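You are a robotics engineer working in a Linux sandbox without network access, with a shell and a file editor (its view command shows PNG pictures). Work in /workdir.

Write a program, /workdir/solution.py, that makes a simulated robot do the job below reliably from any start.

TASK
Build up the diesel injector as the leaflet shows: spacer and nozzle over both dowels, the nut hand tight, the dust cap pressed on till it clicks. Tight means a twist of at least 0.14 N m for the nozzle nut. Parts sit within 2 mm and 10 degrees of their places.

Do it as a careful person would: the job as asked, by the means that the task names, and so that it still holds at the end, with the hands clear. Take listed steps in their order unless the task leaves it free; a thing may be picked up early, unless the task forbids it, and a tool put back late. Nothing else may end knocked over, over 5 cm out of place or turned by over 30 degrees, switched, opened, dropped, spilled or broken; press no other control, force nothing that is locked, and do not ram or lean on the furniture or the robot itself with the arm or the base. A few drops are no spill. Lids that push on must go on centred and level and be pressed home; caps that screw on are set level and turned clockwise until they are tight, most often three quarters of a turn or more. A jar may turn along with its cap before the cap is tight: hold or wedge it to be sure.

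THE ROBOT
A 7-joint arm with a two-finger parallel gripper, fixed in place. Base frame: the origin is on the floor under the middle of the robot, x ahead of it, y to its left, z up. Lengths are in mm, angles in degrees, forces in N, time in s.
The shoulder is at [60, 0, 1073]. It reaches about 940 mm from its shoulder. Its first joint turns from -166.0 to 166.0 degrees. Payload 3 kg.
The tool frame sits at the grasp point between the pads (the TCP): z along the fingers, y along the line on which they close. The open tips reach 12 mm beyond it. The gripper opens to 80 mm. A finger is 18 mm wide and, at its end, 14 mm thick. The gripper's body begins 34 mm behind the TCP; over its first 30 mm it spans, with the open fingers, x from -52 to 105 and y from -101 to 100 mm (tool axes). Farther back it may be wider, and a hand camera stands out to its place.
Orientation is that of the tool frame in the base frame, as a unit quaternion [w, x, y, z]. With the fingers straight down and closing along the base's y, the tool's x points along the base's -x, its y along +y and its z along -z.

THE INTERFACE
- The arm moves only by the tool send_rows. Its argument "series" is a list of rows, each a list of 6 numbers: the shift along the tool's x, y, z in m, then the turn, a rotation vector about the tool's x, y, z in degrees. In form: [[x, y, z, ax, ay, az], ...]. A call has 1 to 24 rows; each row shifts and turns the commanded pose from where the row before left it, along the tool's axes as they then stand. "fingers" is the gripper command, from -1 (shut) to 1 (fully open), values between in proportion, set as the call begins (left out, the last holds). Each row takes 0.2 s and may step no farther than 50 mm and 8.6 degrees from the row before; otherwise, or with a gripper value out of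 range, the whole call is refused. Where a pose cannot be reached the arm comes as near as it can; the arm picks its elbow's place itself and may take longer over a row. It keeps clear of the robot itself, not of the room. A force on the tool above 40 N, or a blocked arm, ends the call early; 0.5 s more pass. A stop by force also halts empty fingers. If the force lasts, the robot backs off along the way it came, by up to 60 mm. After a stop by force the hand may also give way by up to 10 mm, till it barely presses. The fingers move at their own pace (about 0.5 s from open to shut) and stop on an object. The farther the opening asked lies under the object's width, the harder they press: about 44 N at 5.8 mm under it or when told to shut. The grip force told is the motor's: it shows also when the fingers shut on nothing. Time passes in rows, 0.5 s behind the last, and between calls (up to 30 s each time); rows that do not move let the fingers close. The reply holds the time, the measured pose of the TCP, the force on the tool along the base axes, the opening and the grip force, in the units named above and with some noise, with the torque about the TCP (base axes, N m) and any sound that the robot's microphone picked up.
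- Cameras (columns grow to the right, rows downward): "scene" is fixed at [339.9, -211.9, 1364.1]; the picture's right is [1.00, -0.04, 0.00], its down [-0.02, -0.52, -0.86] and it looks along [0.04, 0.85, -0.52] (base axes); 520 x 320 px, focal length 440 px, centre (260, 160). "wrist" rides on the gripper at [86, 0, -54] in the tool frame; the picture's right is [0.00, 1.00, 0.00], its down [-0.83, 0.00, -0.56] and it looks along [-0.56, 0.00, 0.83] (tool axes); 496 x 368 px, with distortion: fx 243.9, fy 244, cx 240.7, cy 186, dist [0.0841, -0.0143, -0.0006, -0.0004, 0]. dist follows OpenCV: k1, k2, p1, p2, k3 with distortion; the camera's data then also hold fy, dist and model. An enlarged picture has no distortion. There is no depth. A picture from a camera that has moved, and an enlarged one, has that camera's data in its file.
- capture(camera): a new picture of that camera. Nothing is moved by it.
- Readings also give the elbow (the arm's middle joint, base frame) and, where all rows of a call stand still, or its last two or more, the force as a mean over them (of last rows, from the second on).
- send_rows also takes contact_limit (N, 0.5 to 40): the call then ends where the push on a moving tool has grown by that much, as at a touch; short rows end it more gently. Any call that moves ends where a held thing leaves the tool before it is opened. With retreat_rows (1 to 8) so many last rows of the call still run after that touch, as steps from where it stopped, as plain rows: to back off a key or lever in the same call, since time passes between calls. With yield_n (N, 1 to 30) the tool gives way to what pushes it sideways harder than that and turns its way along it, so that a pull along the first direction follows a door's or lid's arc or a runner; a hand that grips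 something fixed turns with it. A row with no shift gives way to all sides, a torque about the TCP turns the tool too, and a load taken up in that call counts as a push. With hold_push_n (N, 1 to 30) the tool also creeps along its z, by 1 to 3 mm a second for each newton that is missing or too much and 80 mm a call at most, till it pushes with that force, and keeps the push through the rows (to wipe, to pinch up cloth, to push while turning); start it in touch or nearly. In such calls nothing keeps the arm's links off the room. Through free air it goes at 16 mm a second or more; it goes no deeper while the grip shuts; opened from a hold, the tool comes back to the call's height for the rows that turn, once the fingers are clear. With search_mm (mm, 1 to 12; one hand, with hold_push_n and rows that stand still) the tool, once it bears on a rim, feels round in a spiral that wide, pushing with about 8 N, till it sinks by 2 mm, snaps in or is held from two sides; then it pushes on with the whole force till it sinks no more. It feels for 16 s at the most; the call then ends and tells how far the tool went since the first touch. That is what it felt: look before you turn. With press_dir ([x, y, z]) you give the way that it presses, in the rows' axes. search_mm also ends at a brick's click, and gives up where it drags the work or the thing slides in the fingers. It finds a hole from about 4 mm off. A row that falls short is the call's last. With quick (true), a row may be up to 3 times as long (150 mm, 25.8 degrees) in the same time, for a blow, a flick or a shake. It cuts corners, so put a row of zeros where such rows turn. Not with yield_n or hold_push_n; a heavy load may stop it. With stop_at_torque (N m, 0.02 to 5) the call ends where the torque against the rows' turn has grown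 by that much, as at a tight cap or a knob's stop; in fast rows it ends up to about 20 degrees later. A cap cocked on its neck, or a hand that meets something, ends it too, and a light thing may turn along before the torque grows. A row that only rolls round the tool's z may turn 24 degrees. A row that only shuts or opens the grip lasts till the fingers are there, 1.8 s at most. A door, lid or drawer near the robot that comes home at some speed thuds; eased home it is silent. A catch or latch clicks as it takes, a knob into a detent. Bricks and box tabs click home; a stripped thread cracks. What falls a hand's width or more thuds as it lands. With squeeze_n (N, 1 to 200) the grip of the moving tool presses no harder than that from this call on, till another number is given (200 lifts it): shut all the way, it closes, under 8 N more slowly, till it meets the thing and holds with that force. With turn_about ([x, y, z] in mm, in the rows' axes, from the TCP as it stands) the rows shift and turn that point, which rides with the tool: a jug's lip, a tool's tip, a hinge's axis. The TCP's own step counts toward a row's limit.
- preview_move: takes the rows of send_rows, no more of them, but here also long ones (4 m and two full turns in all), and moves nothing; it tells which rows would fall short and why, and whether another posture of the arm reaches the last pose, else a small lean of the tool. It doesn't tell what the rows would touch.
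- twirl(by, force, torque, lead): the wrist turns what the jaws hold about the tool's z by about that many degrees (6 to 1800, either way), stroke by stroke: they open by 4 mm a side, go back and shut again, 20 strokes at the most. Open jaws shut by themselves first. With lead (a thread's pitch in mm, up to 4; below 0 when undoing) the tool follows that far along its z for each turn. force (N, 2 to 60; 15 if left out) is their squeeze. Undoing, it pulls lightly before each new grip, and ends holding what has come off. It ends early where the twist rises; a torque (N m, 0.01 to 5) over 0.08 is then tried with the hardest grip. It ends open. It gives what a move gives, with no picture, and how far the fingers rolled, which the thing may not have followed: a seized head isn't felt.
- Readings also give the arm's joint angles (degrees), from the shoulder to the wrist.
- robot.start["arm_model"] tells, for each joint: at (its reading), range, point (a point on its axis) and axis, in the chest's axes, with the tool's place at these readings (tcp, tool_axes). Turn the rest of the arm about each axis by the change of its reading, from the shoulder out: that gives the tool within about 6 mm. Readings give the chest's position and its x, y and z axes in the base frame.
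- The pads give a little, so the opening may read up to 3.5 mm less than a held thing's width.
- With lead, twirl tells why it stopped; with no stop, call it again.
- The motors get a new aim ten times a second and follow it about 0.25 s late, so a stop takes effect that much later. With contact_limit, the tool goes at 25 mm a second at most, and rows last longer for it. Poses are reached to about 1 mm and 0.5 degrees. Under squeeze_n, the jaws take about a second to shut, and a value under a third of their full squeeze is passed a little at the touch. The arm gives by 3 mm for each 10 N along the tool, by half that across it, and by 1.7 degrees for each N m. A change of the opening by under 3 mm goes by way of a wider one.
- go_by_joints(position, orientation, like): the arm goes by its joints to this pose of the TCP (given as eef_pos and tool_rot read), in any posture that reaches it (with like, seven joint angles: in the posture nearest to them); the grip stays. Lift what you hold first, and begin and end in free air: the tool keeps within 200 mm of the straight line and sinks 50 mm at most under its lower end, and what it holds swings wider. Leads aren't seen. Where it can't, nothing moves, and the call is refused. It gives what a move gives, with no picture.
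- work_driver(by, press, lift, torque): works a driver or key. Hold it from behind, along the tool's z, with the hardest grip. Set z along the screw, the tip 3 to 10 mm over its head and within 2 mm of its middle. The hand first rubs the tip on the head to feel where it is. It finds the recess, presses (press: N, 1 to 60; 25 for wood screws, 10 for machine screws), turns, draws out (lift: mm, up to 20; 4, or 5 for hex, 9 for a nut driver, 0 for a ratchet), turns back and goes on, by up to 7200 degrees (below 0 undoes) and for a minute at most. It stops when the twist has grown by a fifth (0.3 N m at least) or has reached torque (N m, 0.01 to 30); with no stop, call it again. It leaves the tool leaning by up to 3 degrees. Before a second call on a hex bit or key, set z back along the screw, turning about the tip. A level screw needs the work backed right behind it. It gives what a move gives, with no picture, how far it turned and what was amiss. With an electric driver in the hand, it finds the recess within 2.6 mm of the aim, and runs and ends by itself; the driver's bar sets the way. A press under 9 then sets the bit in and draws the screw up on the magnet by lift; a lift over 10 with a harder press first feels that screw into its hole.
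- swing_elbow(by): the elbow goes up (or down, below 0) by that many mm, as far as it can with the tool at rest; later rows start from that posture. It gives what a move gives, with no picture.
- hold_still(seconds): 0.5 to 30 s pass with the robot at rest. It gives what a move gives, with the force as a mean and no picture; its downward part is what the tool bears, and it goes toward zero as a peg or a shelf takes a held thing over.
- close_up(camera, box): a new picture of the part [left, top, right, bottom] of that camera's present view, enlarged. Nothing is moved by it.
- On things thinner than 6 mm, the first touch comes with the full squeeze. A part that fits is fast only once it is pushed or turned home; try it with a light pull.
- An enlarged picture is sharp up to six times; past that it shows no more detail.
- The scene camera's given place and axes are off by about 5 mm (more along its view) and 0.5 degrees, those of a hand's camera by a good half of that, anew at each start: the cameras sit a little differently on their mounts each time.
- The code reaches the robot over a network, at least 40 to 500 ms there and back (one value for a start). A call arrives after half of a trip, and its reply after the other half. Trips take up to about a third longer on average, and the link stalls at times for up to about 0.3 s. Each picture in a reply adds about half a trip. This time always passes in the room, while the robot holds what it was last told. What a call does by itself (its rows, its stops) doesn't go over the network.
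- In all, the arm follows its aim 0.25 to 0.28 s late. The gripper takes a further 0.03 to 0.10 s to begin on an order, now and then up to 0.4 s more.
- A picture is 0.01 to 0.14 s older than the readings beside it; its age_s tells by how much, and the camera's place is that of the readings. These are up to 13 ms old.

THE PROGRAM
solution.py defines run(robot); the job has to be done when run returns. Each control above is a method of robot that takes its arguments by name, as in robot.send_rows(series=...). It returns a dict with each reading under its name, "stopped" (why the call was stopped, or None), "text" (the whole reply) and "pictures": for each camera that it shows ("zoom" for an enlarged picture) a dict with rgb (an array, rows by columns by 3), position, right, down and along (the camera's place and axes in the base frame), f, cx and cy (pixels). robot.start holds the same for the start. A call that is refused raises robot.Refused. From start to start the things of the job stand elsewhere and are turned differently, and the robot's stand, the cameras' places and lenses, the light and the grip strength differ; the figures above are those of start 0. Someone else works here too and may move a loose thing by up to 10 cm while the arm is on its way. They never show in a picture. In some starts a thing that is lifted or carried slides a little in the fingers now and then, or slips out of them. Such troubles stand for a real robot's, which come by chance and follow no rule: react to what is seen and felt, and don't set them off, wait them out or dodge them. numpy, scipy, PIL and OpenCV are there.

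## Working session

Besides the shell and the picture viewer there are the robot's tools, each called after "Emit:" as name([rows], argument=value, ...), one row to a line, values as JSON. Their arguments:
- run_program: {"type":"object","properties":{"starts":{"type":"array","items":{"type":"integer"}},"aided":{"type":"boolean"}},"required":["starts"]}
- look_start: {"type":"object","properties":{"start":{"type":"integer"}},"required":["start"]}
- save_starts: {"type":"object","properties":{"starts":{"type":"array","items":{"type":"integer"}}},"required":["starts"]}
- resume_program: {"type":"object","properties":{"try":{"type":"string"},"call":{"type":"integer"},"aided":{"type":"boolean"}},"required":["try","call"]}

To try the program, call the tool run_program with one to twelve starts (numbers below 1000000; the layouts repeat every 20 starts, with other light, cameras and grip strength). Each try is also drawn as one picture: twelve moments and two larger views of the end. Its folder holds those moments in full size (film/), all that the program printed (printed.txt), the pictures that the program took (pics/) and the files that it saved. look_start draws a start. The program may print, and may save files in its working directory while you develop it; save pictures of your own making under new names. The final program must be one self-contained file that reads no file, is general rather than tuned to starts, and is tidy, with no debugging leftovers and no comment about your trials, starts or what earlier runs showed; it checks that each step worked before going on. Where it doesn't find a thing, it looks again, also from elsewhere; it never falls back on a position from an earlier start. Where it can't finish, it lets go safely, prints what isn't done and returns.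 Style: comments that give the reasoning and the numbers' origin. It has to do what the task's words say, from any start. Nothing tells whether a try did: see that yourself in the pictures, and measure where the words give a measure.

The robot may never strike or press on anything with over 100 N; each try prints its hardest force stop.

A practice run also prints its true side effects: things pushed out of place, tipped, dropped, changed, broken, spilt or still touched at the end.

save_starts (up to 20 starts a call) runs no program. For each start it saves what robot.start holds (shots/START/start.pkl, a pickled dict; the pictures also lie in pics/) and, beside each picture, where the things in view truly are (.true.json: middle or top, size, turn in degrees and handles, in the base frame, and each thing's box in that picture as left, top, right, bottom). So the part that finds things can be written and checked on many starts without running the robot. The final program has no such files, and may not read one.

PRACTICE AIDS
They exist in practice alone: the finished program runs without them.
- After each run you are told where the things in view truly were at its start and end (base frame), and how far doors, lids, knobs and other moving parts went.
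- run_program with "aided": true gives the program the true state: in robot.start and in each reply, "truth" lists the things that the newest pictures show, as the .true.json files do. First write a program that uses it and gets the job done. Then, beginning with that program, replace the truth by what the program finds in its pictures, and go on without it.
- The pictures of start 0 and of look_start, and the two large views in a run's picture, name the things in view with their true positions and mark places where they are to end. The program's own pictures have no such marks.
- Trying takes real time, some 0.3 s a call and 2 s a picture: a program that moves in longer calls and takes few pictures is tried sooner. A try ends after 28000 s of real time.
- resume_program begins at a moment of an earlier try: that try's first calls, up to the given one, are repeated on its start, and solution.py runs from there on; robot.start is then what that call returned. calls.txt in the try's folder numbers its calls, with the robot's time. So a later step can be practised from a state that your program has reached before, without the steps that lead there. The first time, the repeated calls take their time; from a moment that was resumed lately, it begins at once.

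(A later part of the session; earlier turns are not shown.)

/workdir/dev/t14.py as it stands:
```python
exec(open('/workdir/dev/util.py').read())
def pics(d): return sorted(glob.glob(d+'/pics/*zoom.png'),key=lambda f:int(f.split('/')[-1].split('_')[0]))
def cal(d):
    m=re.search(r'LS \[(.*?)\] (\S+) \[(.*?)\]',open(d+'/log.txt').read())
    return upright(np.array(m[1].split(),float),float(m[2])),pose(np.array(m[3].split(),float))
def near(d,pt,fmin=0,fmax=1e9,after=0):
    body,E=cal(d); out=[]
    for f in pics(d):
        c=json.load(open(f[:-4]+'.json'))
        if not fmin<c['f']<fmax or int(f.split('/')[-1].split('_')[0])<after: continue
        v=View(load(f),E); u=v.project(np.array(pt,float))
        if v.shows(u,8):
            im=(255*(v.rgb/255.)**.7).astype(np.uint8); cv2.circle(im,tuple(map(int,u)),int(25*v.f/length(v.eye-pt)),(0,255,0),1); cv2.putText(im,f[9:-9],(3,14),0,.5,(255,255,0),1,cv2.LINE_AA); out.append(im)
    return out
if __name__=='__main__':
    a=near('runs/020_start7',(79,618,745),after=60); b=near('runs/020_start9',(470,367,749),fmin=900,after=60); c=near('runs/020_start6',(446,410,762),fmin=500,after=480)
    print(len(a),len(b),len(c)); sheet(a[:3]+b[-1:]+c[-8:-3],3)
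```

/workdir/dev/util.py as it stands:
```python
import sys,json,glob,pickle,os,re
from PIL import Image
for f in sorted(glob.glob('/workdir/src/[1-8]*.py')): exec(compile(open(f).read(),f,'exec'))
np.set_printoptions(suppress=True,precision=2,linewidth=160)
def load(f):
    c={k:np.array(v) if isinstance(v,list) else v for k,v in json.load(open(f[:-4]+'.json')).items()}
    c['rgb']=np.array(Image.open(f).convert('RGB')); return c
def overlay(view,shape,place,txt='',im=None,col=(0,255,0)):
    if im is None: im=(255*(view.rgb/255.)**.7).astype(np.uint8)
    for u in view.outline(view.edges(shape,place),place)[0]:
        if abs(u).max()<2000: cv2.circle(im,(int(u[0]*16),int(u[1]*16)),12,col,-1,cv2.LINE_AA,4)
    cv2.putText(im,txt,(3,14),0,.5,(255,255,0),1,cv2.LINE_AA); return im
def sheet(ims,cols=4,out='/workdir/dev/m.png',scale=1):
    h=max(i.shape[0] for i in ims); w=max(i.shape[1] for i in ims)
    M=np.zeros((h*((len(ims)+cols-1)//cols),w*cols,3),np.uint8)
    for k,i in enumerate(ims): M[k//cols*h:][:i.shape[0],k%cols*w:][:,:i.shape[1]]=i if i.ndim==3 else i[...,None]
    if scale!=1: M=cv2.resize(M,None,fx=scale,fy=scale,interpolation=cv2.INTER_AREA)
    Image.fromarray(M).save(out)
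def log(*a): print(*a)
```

View /workdir/dev/m.png

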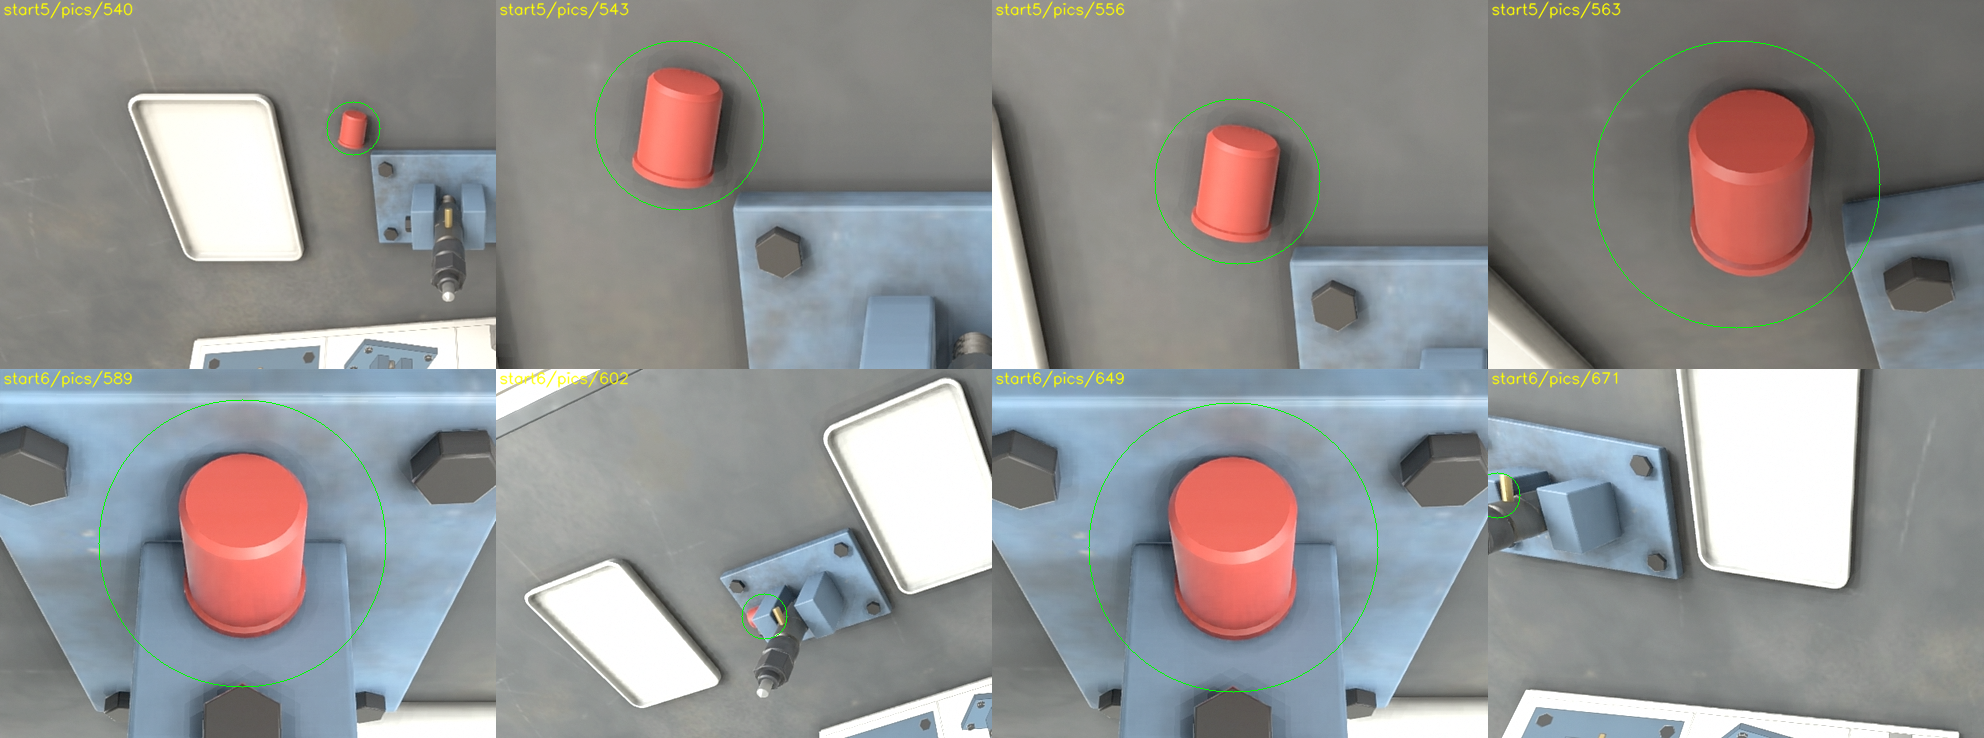

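```bash
cd /workdir && python3 - <<'EOF'
a=open('dev/t14.py').read().split("if __name__")[0]; b=open('dev/t17.py').read().split("\n",1)[1].split("if __name__")[0]
open('dev/lib.py','w').write(a+b)
s=open('dev/t19.py').read().split('\n'); s[1]="exec(open('/workdir/dev/lib.py').read())"; open('dev/t19.py','w').write('\n'.join(s))
EOF
python3 dev/t19.py
```

```text
021_start10/pics/188 nozzle [(np.float64(0.03), 0), (np.float64(0.28), 99), (np.float64(0.81), 82)] [ 0.21 -3.04  0.25] 2.3s
021_start10/pics/189 nozzle [(np.float64(0.05), 0), (np.float64(0.21), 95), (np.float64(0.77), 82)] [ 0.2  -3.02  0.24] 2.4s
021_start10/pics/208 nozzle [(np.float64(0.06), 0), (np.float64(0.26), 110), (np.float64(0.76), 82)] [ 0.21 -3.01  0.27] 2.5s
021_start10/pics/256 nozzle [(np.float64(-0.14), 0), (np.float64(0.36), 102), (np.float64(0.25), 118)] [ 1.75  3.43 -3.21] 2.2s
021_start10/pics/270 nozzle [(np.float64(-0.13), 0), (np.float64(0.37), 104), (np.float64(0.25), 113)] [ 1.94  3.5  -3.47] 2.4s
021_start10/pics/287 nozzle [(np.float64(0.18), 0), (np.float64(0.4), 102), (np.float64(0.55), 85)] [-2.26 -1.32 -0.21] 2.3s
021_start11/pics/081 spacer [(np.float64(0.28), 0), (np.float64(0.79), 89), (np.float64(-0.05), 72)] [-0.46  3.12  0.53] 2.2s
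021_start11/pics/103 spacer [(np.float64(0.33), 0), (np.float64(0.89), 90), (np.float64(0.3), 66)] [-0.46  3.34  0.18] 2.2s
021_start11/pics/119 spacer [(np.float64(0.26), 0), (np.float64(0.73), 89), (np.float64(0.24), 68)] [-0.95  1.96 -0.43] 2.2s
021_start11/pics/129 spacer [(np.float64(0.31), 0), (np.float64(0.73), 89), (np.float64(0.33), 71)] [-1.04  1.97 -0.25] 2.1s
021_start11/pics/186 spacer [(np.float64(0.35), 0), (np.float64(0.91), 89), (np.float64(0.59), 69)] [0.35 0.45 0.04] 2.2s
021_start11/pics/194 spacer [(np.float64(0.11), 0), (np.float64(0.98), 90), (np.float64(0.35), 49)] [-2.63  0.82 -0.3 ] 2.5s
021_start2/pics/796 nut [(np.float64(0.02), 0), (np.float64(1.2), 88), (np.float64(0.26), 180)] [ 0.38 -3.2  -0.38] 2.7s
021_start2/pics/803 nut [(np.float64(-0.23), 0), (np.float64(0.5), 90), (np.float64(0.01), 180), (np.float64(0.38), 71)] [-8.09 -4.59 -0.72] 5.2s
021_start2/pics/806 nut [(np.float64(-0.36), 0), (np.float64(0.66), 91), (np.float64(-0.25), 180), (np.float64(0.15), 74)] [-3.09 -4.41 -0.41] 5.5s
021_start2/pics/971 nut [(np.float64(-0.22), 0), (np.float64(1.16), 95), (np.float64(-0.19), 180)] [ 0.01  0.35 -0.64] 3.0s
020_start9/pics/089 spacer [(np.float64(0.29), 0), (np.float64(0.87), 90), (np.float64(0.11), 75)] [-0.35  0.48  0.21] 2.3s
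020_start6/pics/482 dust cap [(np.float64(0.16), 0), (np.float64(0.63), 93), (np.float64(0.12), 180), (np.float64(0.43), 70)] [-1.17 -0.15  0.08] 1.5s
020_start6/pics/490 dust cap [(np.float64(0.1), 0), (np.float64(0.58), 93), (np.float64(0.17), 180), (np.float64(0.37), 72)] [-1.14 -0.22  0.26] 1.2s
020_start6/pics/496 dust cap [(np.float64(0.21), 0), (np.float64(0.62), 93), (np.float64(0.2), 180), (np.float64(0.4), 76)] [-1.23 -0.19  0.42] 1.4s
020_start6/pics/497 dust cap [(np.float64(0.2), 0), (np.float64(0.64), 93), (np.float64(0.2), 180), (np.float64(0.46), 69)] [-1.19 -0.24  0.29] 1.2s
020_start6/pics/499 dust cap [(np.float64(0.2), 0), (np.float64(0.64), 93), (np.float64(0.17), 180), (np.float64(0.42), 75)] [-0.87 -0.06 -0.79] 1.1s
020_start6/pics/513 dust cap [(np.float64(0.14), 0), (np.float64(0.4), 86), (np.float64(0.15), 180), (np.float64(0.45), 77)] [5.96 5.71 3.11] 1.7s
021_start11/pics/447 spacer [(np.float64(0.46), 0), (np.float64(0.07), 85), (np.float64(0.11), 64)] [ -8.02 -10.49  -4.25] 2.4s
020_start5/pics/380 nut [(np.float64(-0.07), 0), (np.float64(1.16), 91), (np.float64(0.26), 180)] [-0.07  0.22  0.13] 2.1s
020_start5/pics/387 nut [(np.float64(-0.08), 0), (np.float64(1.21), 91), (np.float64(0.18), 180)] [1.27 2.84 0.24] 2.3s
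020_start5/pics/393 nut [(np.float64(-0.05), 0), (np.float64(1.2), 91), (np.float64(0.22), 180)] [ 0.01  0.24 -0.03] 2.8s
020_start5/pics/402 nut [(np.float64(0.0), 0), (np.float64(1.2), 90), (np.float64(0.21), 180)] [1.54 2.27 0.87] 2.6s
020_start5/pics/407 nut [(np.float64(-0.2), 0), (np.float64(1.26), 91), (np.float64(-0.1), 180)] [1.23 2.48 0.45] 2.5s
```

View /workdir/dev/m.png

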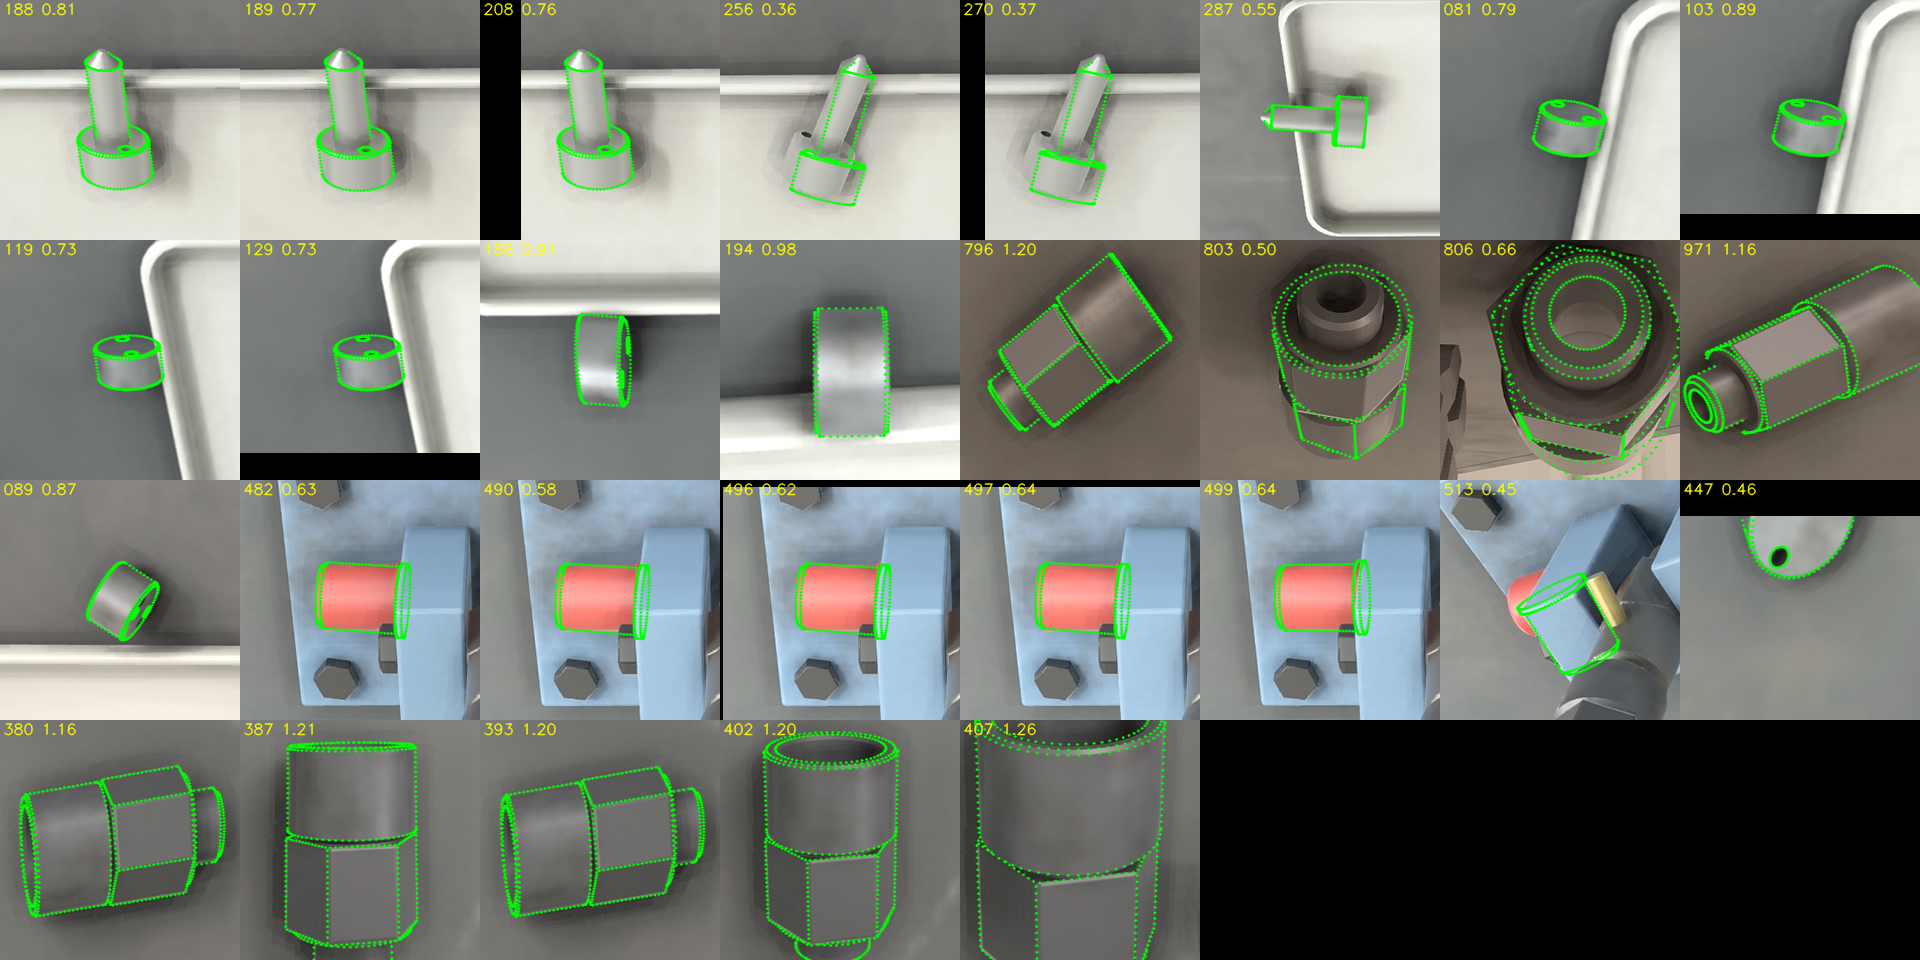

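```bash
cd /workdir && cat build.sh && wc -l src/*.py && cat src/10_geometry.py src/20_shapes.py src/30_vision.py
```

```text
#!/bin/bash
# dev build: with log lines (written to log.txt); "final": log lines stripped
cd /workdir
if [ "$1" = final ]; then cat src/[1-8]*.py | grep -vE '^\s*(if .*: )?log\(' > solution.py
else cat src/[1-8]*.py dev/log.py $@ > solution.py; fi
python3 -m py_compile solution.py && wc -l solution.py
   92 src/10_geometry.py
  126 src/20_shapes.py
  241 src/30_vision.py
  203 src/40_arm.py
   93 src/50_fixture.py
  156 src/60_bench.py
   93 src/65_finding.py
   72 src/68_grips.py
  410 src/70_job.py
 1486 total
from collections import namedtuple
from itertools import combinations, product

import cv2
import numpy as np
from scipy.spatial import KDTree
from scipy.spatial.transform import Rotation

UP = np.array([0.0, 0.0, 1.0])
FULL_OPENING = 80.0
FINGERTIP = 12.0        # how far the fingers reach beyond the TCP
FINGER_HALF = 9.0       # half a finger's width


# ---------------------------------------------------------------- geometry
# Lengths are in mm and angles in degrees. A pose is a 4 x 4 matrix.

def pose(position=(0, 0, 0), turn=(0, 0, 0)):
    """The pose with this position and this rotation vector."""
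    result = np.eye(4)
    result[:3, :3] = Rotation.from_rotvec(np.radians(turn)).as_matrix()
    result[:3, 3] = position
    return result


def upright(position, yaw=0.0):
    return pose(position, (0, 0, yaw))


def hand_down(position, heading, lean=0.0):
    """The tool pose with the fingers down and the camera's side toward heading.

    It leans about the line on which the fingers close; above 0 the camera's side rises.
    """
    return upright(position, heading) @ pose(turn=(180, 0, 0)) @ pose(turn=(0, lean, 0))


def moved(frame, shift=(0, 0, 0), turn=(0, 0, 0)):
    """The frame shifted, and turned about its own origin, along the base axes."""
    result = pose(frame[:3, 3] + shift, turn)
    result[:3, :3] = result[:3, :3] @ frame[:3, :3]
    return result


def apply(frame, points):
    return np.asarray(points, float) @ frame[:3, :3].T + frame[:3, 3]


def inverse(frame):
    return np.linalg.inv(frame)


def turn_of(matrix):
    return np.degrees(Rotation.from_matrix(matrix[:3, :3]).as_rotvec())


def angle_between(a, b):
    return length(turn_of(inverse(a) @ b))


def difference(a, b):
    """How unlike two poses are, with a degree counted as a millimetre."""
    return length((a - b)[:3, 3]) + angle_between(a, b)


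def bearing(vector):
    return np.degrees(np.arctan2(vector[1], vector[0]))


def yaw_of(frame):
    return bearing(frame[:3, 0])


def tilt_of(frame):
    return np.degrees(np.arccos(np.clip(frame[2, 2], -1, 1)))


def toward(heading):
    return np.array([np.cos(np.radians(heading)), np.sin(np.radians(heading)), 0.0])


def wrap(angle, period=360.0):
    return (angle + period / 2) % period - period / 2


def length(vector):
    return np.linalg.norm(vector, axis=-1)


def unit(vector):
    return vector / np.maximum(length(vector), 1e-9)[..., None]


# ---------------------------------------------------------------- the parts

class Shape:
    """The edges that a turned part shows. Its z is its axis, its x the line of its holes.

    solids: (x of the axis, [(radius, z), ...]) for each body of revolution
    rings: (x of the middle, radius, z) for each sharp circular edge
    hexagon: (radius over the corners, lower z, upper z); its flats face along x
    period: the turn about z after which it looks the same
    """

    def __init__(self, solids, rings, hexagon=None, period=None):
        self.solids = [(x, np.array(profile, float)) for x, profile in solids]
        self.hexagon = hexagon
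        self.period = period
        self.radius = max(abs(x) + profile[:, 0].max() for x, profile in self.solids)
        self.height = max(profile[-1, 1] for _, profile in self.solids)
        self.sharp = [self._ring(*ring) for ring in rings]
        if hexagon:
            radius, low, high = hexagon
            corners = [radius * toward(30 + 60 * k) for k in range(7)]
            for a, b in zip(corners, corners[1:]):
                self.sharp += [self._line(a + low * UP, a + high * UP),
                               self._line(a + low * UP, b + low * UP),
                               self._line(a + high * UP, b + high * UP)]
        self.points = np.vstack([self._ring(x, radius, z)[0][::4]
                                 for x, profile in self.solids for radius, z in profile])

    @staticmethod
    def _ring(x, radius, z):
        # A small hole gets half as many points as a rim: it alone tells the turn.
        count = 64 if radius > 3 else 32
        angle = (np.arange(count) + 0.5) * 2 * np.pi / count
        return (np.c_[x + radius * np.cos(angle), radius * np.sin(angle), np.full(count, z)],
                np.c_[-np.sin(angle), np.cos(angle), np.zeros(count)])

    @staticmethod
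    def _line(a, b):
        count = max(3, int(length(b - a)))
        share = (np.arange(count)[:, None] + 0.5) / count
        return a + share * (b - a), np.tile(unit(b - a), (count, 1))

    def _outlines(self, eye):
        """The lines along which the cylinders and cones curve away from the eye."""
        for x, profile in self.solids:
            axis = np.array([x, 0.0, 0.0])
            distance, heading = length((eye - axis)[:2]), bearing(eye - axis)
            for (r0, z0), (r1, z1) in zip(profile, profile[1:]):
                if z1 - z0 < 1.5:
                    continue
                cosine = (r0 + (r1 - r0) * (eye[2] - z0) / (z1 - z0)) / max(distance, 1e-6)
                if abs(cosine) < 1:
                    for side in (-1, 1):
                        out = toward(heading + side * np.degrees(np.arccos(cosine)))
                        yield self._line(axis + r0 * out + z0 * UP, axis + r1 * out + z1 * UP)

    def hides(self, points, eye):
        """Which points have the part between themselves and the eye."""
        way = points[:, None] + unit(eye - points)[:, None] * np.geomspace(0.3, 60, 30)[:, None]
        x, y, z = way[..., 0], way[..., 1], way[..., 2]
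        inside = np.zeros(x.shape, bool)
        for middle, profile in self.solids:
            radius = np.interp(z, profile[:, 1], profile[:, 0], left=0, right=0)
            inside |= np.hypot(x - middle, y) < radius - 0.05
        if self.hexagon:
            radius, low, high = self.hexagon
            across = np.abs(way @ np.array([toward(a) for a in (0, 60, 120)]).T).max(-1)
            inside |= (across < radius * np.sqrt(3) / 2 - 0.05) & (z > low) & (z < high)
        return inside.any(1)

    def edges(self, eye):
        """Points on the edges that the eye sees, and their directions, in the part's frame."""
        points, directions = map(np.vstack, zip(*self.sharp, *self._outlines(eye)))
        seen = ~self.hides(points, eye)
        return points[seen], directions[seen]


# All sizes were measured in enlarged pictures of the hand camera, to about 0.1 mm.
PITCH_RADIUS = 6.12     # from the axis to each dowel and each dowel hole
DOWEL_HEIGHT = 17.3


def dowel_holes(z):
    return [(side * PITCH_RADIUS, 1.62, z) for side in (-1, 1)]


# The injector body has its origin in the middle of its top face, the others in their foot.
BODY = Shape(
    solids=[(0, [(10.4, -11), (10.4, -1.15), (9.3, 0)])]
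    + [(side * PITCH_RADIUS, [(1.25, 0), (1.25, 15.6), (0.1, DOWEL_HEIGHT)]) for side in (-1, 1)],
    rings=[(0, 10.4, -1.15), (0, 9.3, 0), (0, 1.97, 0)], period=180)
SPACER = Shape(
    solids=[(0, [(8.5, 0), (9, 0.5), (9, 9.5), (8.5, 10)])],
    rings=[(0, 8.5, 0), (0, 9, 0.5), (0, 9, 9.5), (0, 8.5, 10)] + dowel_holes(0) + dowel_holes(10),
    period=180)
NOZZLE = Shape(
    solids=[(0, [(9, 0), (9, 10.5), (8.5, 11), (4.3, 11.01), (4.3, 34.1), (1.5, 37), (0.8, 37.6)])],
    rings=[(0, 8.5, 0), (0, 9, 0.4), (0, 9, 10.5), (0, 8.5, 11), (0, 4.3, 34.1)]
    + dowel_holes(0) + dowel_holes(11), period=180)
NUT = Shape(
    solids=[(0, [(13.4, 0), (13.4, 17.3), (11.8, 18.5), (11.8, 37.3), (11.2, 38), (8, 38.01),
                 (8, 44), (7, 45)])],
    rings=[(0, 11.1, 0), (0, 12.9, 0), (0, 13.4, 0.5), (0, 13.4, 17.3), (0, 12, 37.3), (0, 8, 44),
           (0, 7, 45), (0, 4.77, 45)],
    hexagon=(13.8, 18.7, 36.7), period=60)
CAP = Shape(
    solids=[(0, [(11.4, 0), (11.4, 1.8), (10.4, 2.2), (10.2, 24.8), (9.05, 26.4)])],
    rings=[(0, 11.4, 0), (0, 11.4, 1.8), (0, 10.4, 2.2), (0, 10.2, 24.8), (0, 9.05, 26.4)])


# grip: the TCP's height over the foot. The fingertips reach 12 further: they just clear what the
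#     spacer stands on, the nut's skirt and the cap's lip. The nozzle is held by its stem.
# width: that of the part where it is held
# entry, seat, home: the foot's height over the body's face where the fit gets close (on the
#     dowels, the nozzle's stem, the nut's collar), where the part comes to rest, and where it is
#     once it is screwed or pressed down
# slope: by how much its top end droops when it lies on its side
# handle: where along its axis it is best taken then
# steady: from what tilt it falls back on its foot: 0.8 of that at which its weight is over the rim
Part = namedtuple("Part", "name shape grip width entry seat home slope handle steady")
SPACER_PART, NOZZLE_PART, NUT_PART, CAP_PART = PARTS = (
    Part("spacer", SPACER, 13.2, 18, DOWEL_HEIGHT, 0.0, 0.0, 0, 9, 48),
    Part("nozzle", NOZZLE, 27.0, 14, DOWEL_HEIGHT, 10.0, 10.0, 11, 27, 29),
    Part("nut", NUT, 33.0, 27, 10.0, -5.9, -12.3, 3, 30, 25),
    Part("dust cap", CAP, 17.0, 22, 32.7, 27.5, 26.1, 3, 18, 30))

# ---------------------------------------------------------------- pictures

THERE = 0.65    # enough where no other thing can be: on the fixture, or between the fingers
SEEN = 0.8      # clutter such as bolt heads and tray corners scores under 0.75
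CLEAR = 1.0     # no other part or posture scores this much by mistake


def stated_frame(picture):
    """The camera's pose as the robot states it: x to the right, y down, z along the view."""
    frame = pose(picture["position"])
    axes = np.array([picture["right"], picture["down"], picture["along"]], float).T
    frame[:3, :3] = Rotation.from_matrix(axes).as_matrix()
    return frame


class View:
    """A picture without distortion, and the camera's pose corrected by its mounting error.

    hand: the tool's pose and the fingers' opening, if the picture is the hand camera's
    """

    def __init__(self, picture, mount_error=np.eye(4), hand=None):
        self.rgb = np.asarray(picture["rgb"])
        self.hand = hand
        self.stated = stated_frame(picture)
        self.frame = self.stated @ mount_error
        self.into_camera = inverse(self.frame)
        self.f = float(picture["f"])
        # Array indices count from the middle of the first pixel.
        self.centre = np.array([picture["cx"], picture["cy"]], float) - 0.5
        self.size = np.array(self.rgb.shape[1::-1])
        # The root evens out edges on the black nut and on bright steel.
        self.smooth = cv2.GaussianBlur(np.sqrt(self.rgb.astype(np.float32)), (0, 0), 1.0)
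        gx, gy = (cv2.Sobel(self.smooth, -1, d, 1 - d, scale=1 / 8) for d in (1, 0))
        self.slope = np.sqrt((gx * gx + gy * gy).sum(2))
        self.faint = max(0.06, 3 * float(np.median(self.slope)))    # weaker slopes are grain
        # Edge directions with their angle doubled, so that light-to-dark equals dark-to-light.
        doubled = np.dstack([(gx * gx - gy * gy).sum(2), (2 * gx * gy).sum(2)])
        self.field = doubled / (self.slope ** 2 + self.faint ** 2)[..., None]

    @property
    def eye(self):
        return self.frame[:3, 3]

    def project(self, points):
        points = apply(self.into_camera, points)
        return self.centre + self.f * points[..., :2] / np.maximum(points[..., 2:], 1e-3)

    def shows(self, pixels, margin=0):
        return ((pixels >= margin) & (pixels <= self.size - 1 - margin)).all(-1)

    def on_plane(self, pixels, height):
        """Where the rays of the pixels come down to this height."""
        flat = (pixels - self.centre) / self.f
        rays = flat @ self.frame[:3, :2].T + self.frame[:3, 2]
        return self.eye + rays * (height - self.eye[2]) / rays[..., 2:]

    def behind_fingers(self, points):
        """Which points are hidden by the fingers' sides that face the hand camera."""
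        if self.hand is None:
            return np.zeros(len(points), bool)
        tool, opening = self.hand
        points, eye = apply(inverse(tool), points), apply(inverse(tool), self.eye)
        share = (FINGER_HALF - points[:, :1]) / (eye[0] - points[:, :1])
        _, y, z = (points + share * (eye - points)).T
        return (share[:, 0] > 0) & (z < FINGERTIP) & (np.abs(np.abs(y) - opening / 2 - 10) < 10)

    def edges(self, shape, place):
        """The shape's edge points that can be seen, and their directions, in its own frame."""
        points, directions = shape.edges(apply(inverse(place), self.eye))
        seen = ~self.behind_fingers(apply(place, points))
        return points[seen], directions[seen]

    def outline(self, edges, place):
        """Edge points in the picture, their normals, and how far each edge is seen side-on."""
        points, ahead = apply(place, edges[0]), apply(place, edges[0] + 0.01 * edges[1])
        pixels = self.project(points)
        normals = unit(self.project(ahead) - pixels)[:, ::-1] * [1, -1]
        return pixels, normals, length(np.cross(unit(ahead - points), unit(points - self.eye)))

    def support(self, shape, place):
        """For each edge point of the shape: its normal, its weight, and from -1 to 1 how well
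        the picture has an edge there that runs the same way."""
        pixels, normals, weight = self.outline(self.edges(shape, place), place)
        if self.shows(pixels).sum() < 20:
            return np.eye(2), np.ones(2), np.zeros(2)
        return normals, weight, (sample(self.field, pixels) * doubled_angle(normals)).sum(1)

    def evidence(self, shape, place):
        """The amount of edge that the shape explains, less what it shows in vain."""
        _, weight, found = self.support(shape, place)
        return weight @ (found - 0.4)

    def score(self, shape, place):
        """How well the picture bears out the shape at this place: SEEN and more for a true one.

        Up to 1 comes from the edges that run in the worst direction, so a straight edge such as
        the bench's earns nothing. About 0.5 more comes with the evidence, so a whole nut wins
        over a spacer that fits a highlight on it.
        """
        normals, weight, found = self.support(shape, place)
        ways = np.array([toward(angle)[:2] for angle in range(0, 180, 15)])
        shares = weight * (ways @ normals.T) ** 2
        return (shares @ found / shares.sum(1)).min() + self.evidence(shape, place) / 250

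    def covered(self, points):
        """A mask of the patch of picture that the points span."""
        corners = cv2.convexHull(np.int32(np.clip(self.project(points), -1e4, 1e4)))
        return cv2.fillConvexPoly(np.zeros(self.size[::-1], np.uint8), corners, 1)

    def search(self, shape, guesses, reach, slack):
        """Slides each guess by up to reach over the picture; returns (match, pose), best first.

        The part keeps its height. Edges may be off by about slack.
        """
        distance = length(guesses[0][:3, 3] - self.eye)
        per_mm = self.f / distance
        step = max(1, int(per_mm * slack / 1.5))
        field = cv2.GaussianBlur(self.field, (0, 0), max(0.6, per_mm * slack / 2))[::step, ::step]
        span = int(np.ceil(reach * per_mm / step))
        results = []
        for guess in guesses:
            pixels, normals, weight = self.outline(self.edges(shape, guess), guess)
            if len(pixels) < 20 or (np.ptp(pixels, axis=0) > 3 * self.size).any():
                continue
            cells = np.round(pixels / step).astype(int)
            low, high = cells.min(0), cells.max(0) + 1
            template = np.zeros((*(high - low)[::-1], 2), np.float32)
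            np.add.at(template, tuple((cells - low).T[::-1]),
                      doubled_angle(normals) * weight[:, None] / weight.sum())
            offset = np.float32([[1, 0, span - low[0]], [0, 1, span - low[1]]])
            window = cv2.warpAffine(field, offset, tuple(map(int, high - low + 2 * span)))
            _, match, _, best = cv2.minMaxLoc(cv2.matchTemplate(window, template, cv2.TM_CCORR))
            middle = apply(guess, shape.height / 2 * UP)
            pixel = self.project(middle) + (np.array(best) - span) * step
            results.append((match, moved(guess, self.on_plane(pixel, middle[2]) - middle)))
        return sorted(results, key=lambda result: -result[0])

    def edge_pairs(self, edges, place, reach):
        """Pairs edge points with the picture's edges up to reach pixels away."""
        pixels, normals, _ = self.outline(edges, place)
        steps = np.arange(-reach - 1, reach + 1.01, 0.25)
        colours = sample(self.smooth, pixels[:, None] + normals[:, None] * steps[:, None])
        slope, steps = length(colours[:, 8:] - colours[:, :-8]) / 2, steps[4:-4]
        peak = np.zeros(slope.shape, bool)
        peak[:, 1:-1] = (slope[:, 1:-1] >= slope[:, :-2]) & (slope[:, 1:-1] > slope[:, 2:])
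        # Among clear edges the nearest counts, not the strongest: chamfers make close pairs.
        clear = peak * slope ** 2 / (slope ** 2 + (2 * self.faint) ** 2)
        best = (clear * np.exp(-(steps / reach) ** 2)).argmax(1)
        weight = clear[np.arange(len(best)), best] * self.shows(pixels, reach + 2)
        return pixels + normals * steps[best][:, None], normals, weight


def sample(image, pixels):
    """The image's values at these pixels, which need not be whole; 0 outside it."""
    places = np.float32(pixels).reshape(len(pixels), -1, 2)
    return cv2.remap(image, places, None, cv2.INTER_LINEAR).reshape(*pixels.shape[:-1], -1)


def disc(radius):
    return cv2.getStructuringElement(cv2.MORPH_ELLIPSE, (2 * int(radius) + 1,) * 2)


def blobs(mask, least=40):
    """The outline and the filled mask of each patch of more than so many pixels."""
    for contour in cv2.findContours(mask, cv2.RETR_EXTERNAL, cv2.CHAIN_APPROX_NONE)[0]:
        if cv2.contourArea(contour) > least:
            yield contour[:, 0], cv2.drawContours(np.zeros_like(mask), [contour], 0, 1, -1)


def doubled_angle(normals):
    x, y = normals.T
    return np.c_[x * x - y * y, 2 * x * y]


def fit(shape, views, guess, spread, axes=np.eye(3)):
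    """The pose near guess that lays the shape's edges on those of the pictures.

    spread: how far it may be off: three shifts along the axes and three turns about them.
    """
    spread = np.maximum(spread, 1e-3)

    def unpack(x):
        return moved(guess, axes @ x[:3], axes @ x[3:])

    def misses(x, pairs):
        place = unpack(x)
        return np.concatenate([((view.project(apply(place, points)) - found) * normals).sum(1)
                               for view, (points, _), (found, normals, _) in zip(views, edges, pairs)])

    x = np.zeros(6)
    for k, reach in enumerate((7, 5, 4, 3, 2.5, 2, 2)):
        if k % 3 == 0:      # what is hidden changes slowly, and takes long to work out
            edges = [view.edges(shape, unpack(x)) for view in views]
        if min(len(points) for points, _ in edges) < 20:
            break
        pairs = [view.edge_pairs(seen, unpack(x), reach) for view, seen in zip(views, edges)]
        clarity = np.concatenate([pair[2] for pair in pairs])
        start = misses(x, pairs)
        slopes = np.stack([(misses(x + nudge, pairs) - start) / 1e-3
                           for nudge in 1e-3 * np.eye(6)], 1)
        change = np.zeros(6)
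        for _ in range(6):
            # Neighbouring points err together, so each counts as if it were 2 pixels off.
            weight = clarity / (1 + ((start + slopes @ change) / (reach / 3)) ** 2) / 2 ** 2
            change = -np.linalg.solve(slopes.T * weight @ slopes + np.diag(spread ** -2),
                                      slopes.T * weight @ start + x / spread ** 2)
        x += change
    return unpack(x)


def turns_of(shape, place, step):
    """The place with the part turned about its axis in every way that looks different."""
    return [place @ pose(turn=(0, 0, yaw)) for yaw in np.arange(0, shape.period or step, step)]


def depths_of(place, view, depth):
    """The place moved up to depth along its ray, in steps that change its size by 4 %."""
    ray = place[:3, 3] - view.eye
    count = int(depth / (0.04 * length(ray)))
    return [moved(place, 0.04 * k * ray) for k in range(-count, count + 1)]


def locate(shape, view, guesses, reach, spread, axes=np.eye(3), slack=0.35, tries=3):
    """The best fit that grows out of the guesses, as (score, pose)."""
    places = [fit(shape, [view], place, spread, axes)
              for _, place in view.search(shape, guesses, reach, slack)[:tries]]
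    return max(((view.score(shape, place), place) for place in places),
               key=lambda result: result[0], default=(0.0, guesses[0]))


def locate_turn(shape, view, place, spread, axes=np.eye(3), reach=1.0):
    """Once the rims have fixed the place, dowels, holes or flats get a search of their own.

    The evidence decides, so a turn gains nothing by hiding a faint hole behind the fingers.
    """
    turns = [turned for _, turned in view.search(shape, turns_of(shape, place, 5), reach, 0.35)]
    place = max(turns, key=lambda turned: view.evidence(shape, turned), default=place)
    place = fit(shape, [view], place, spread, axes)
    return view.score(shape, place), place
```

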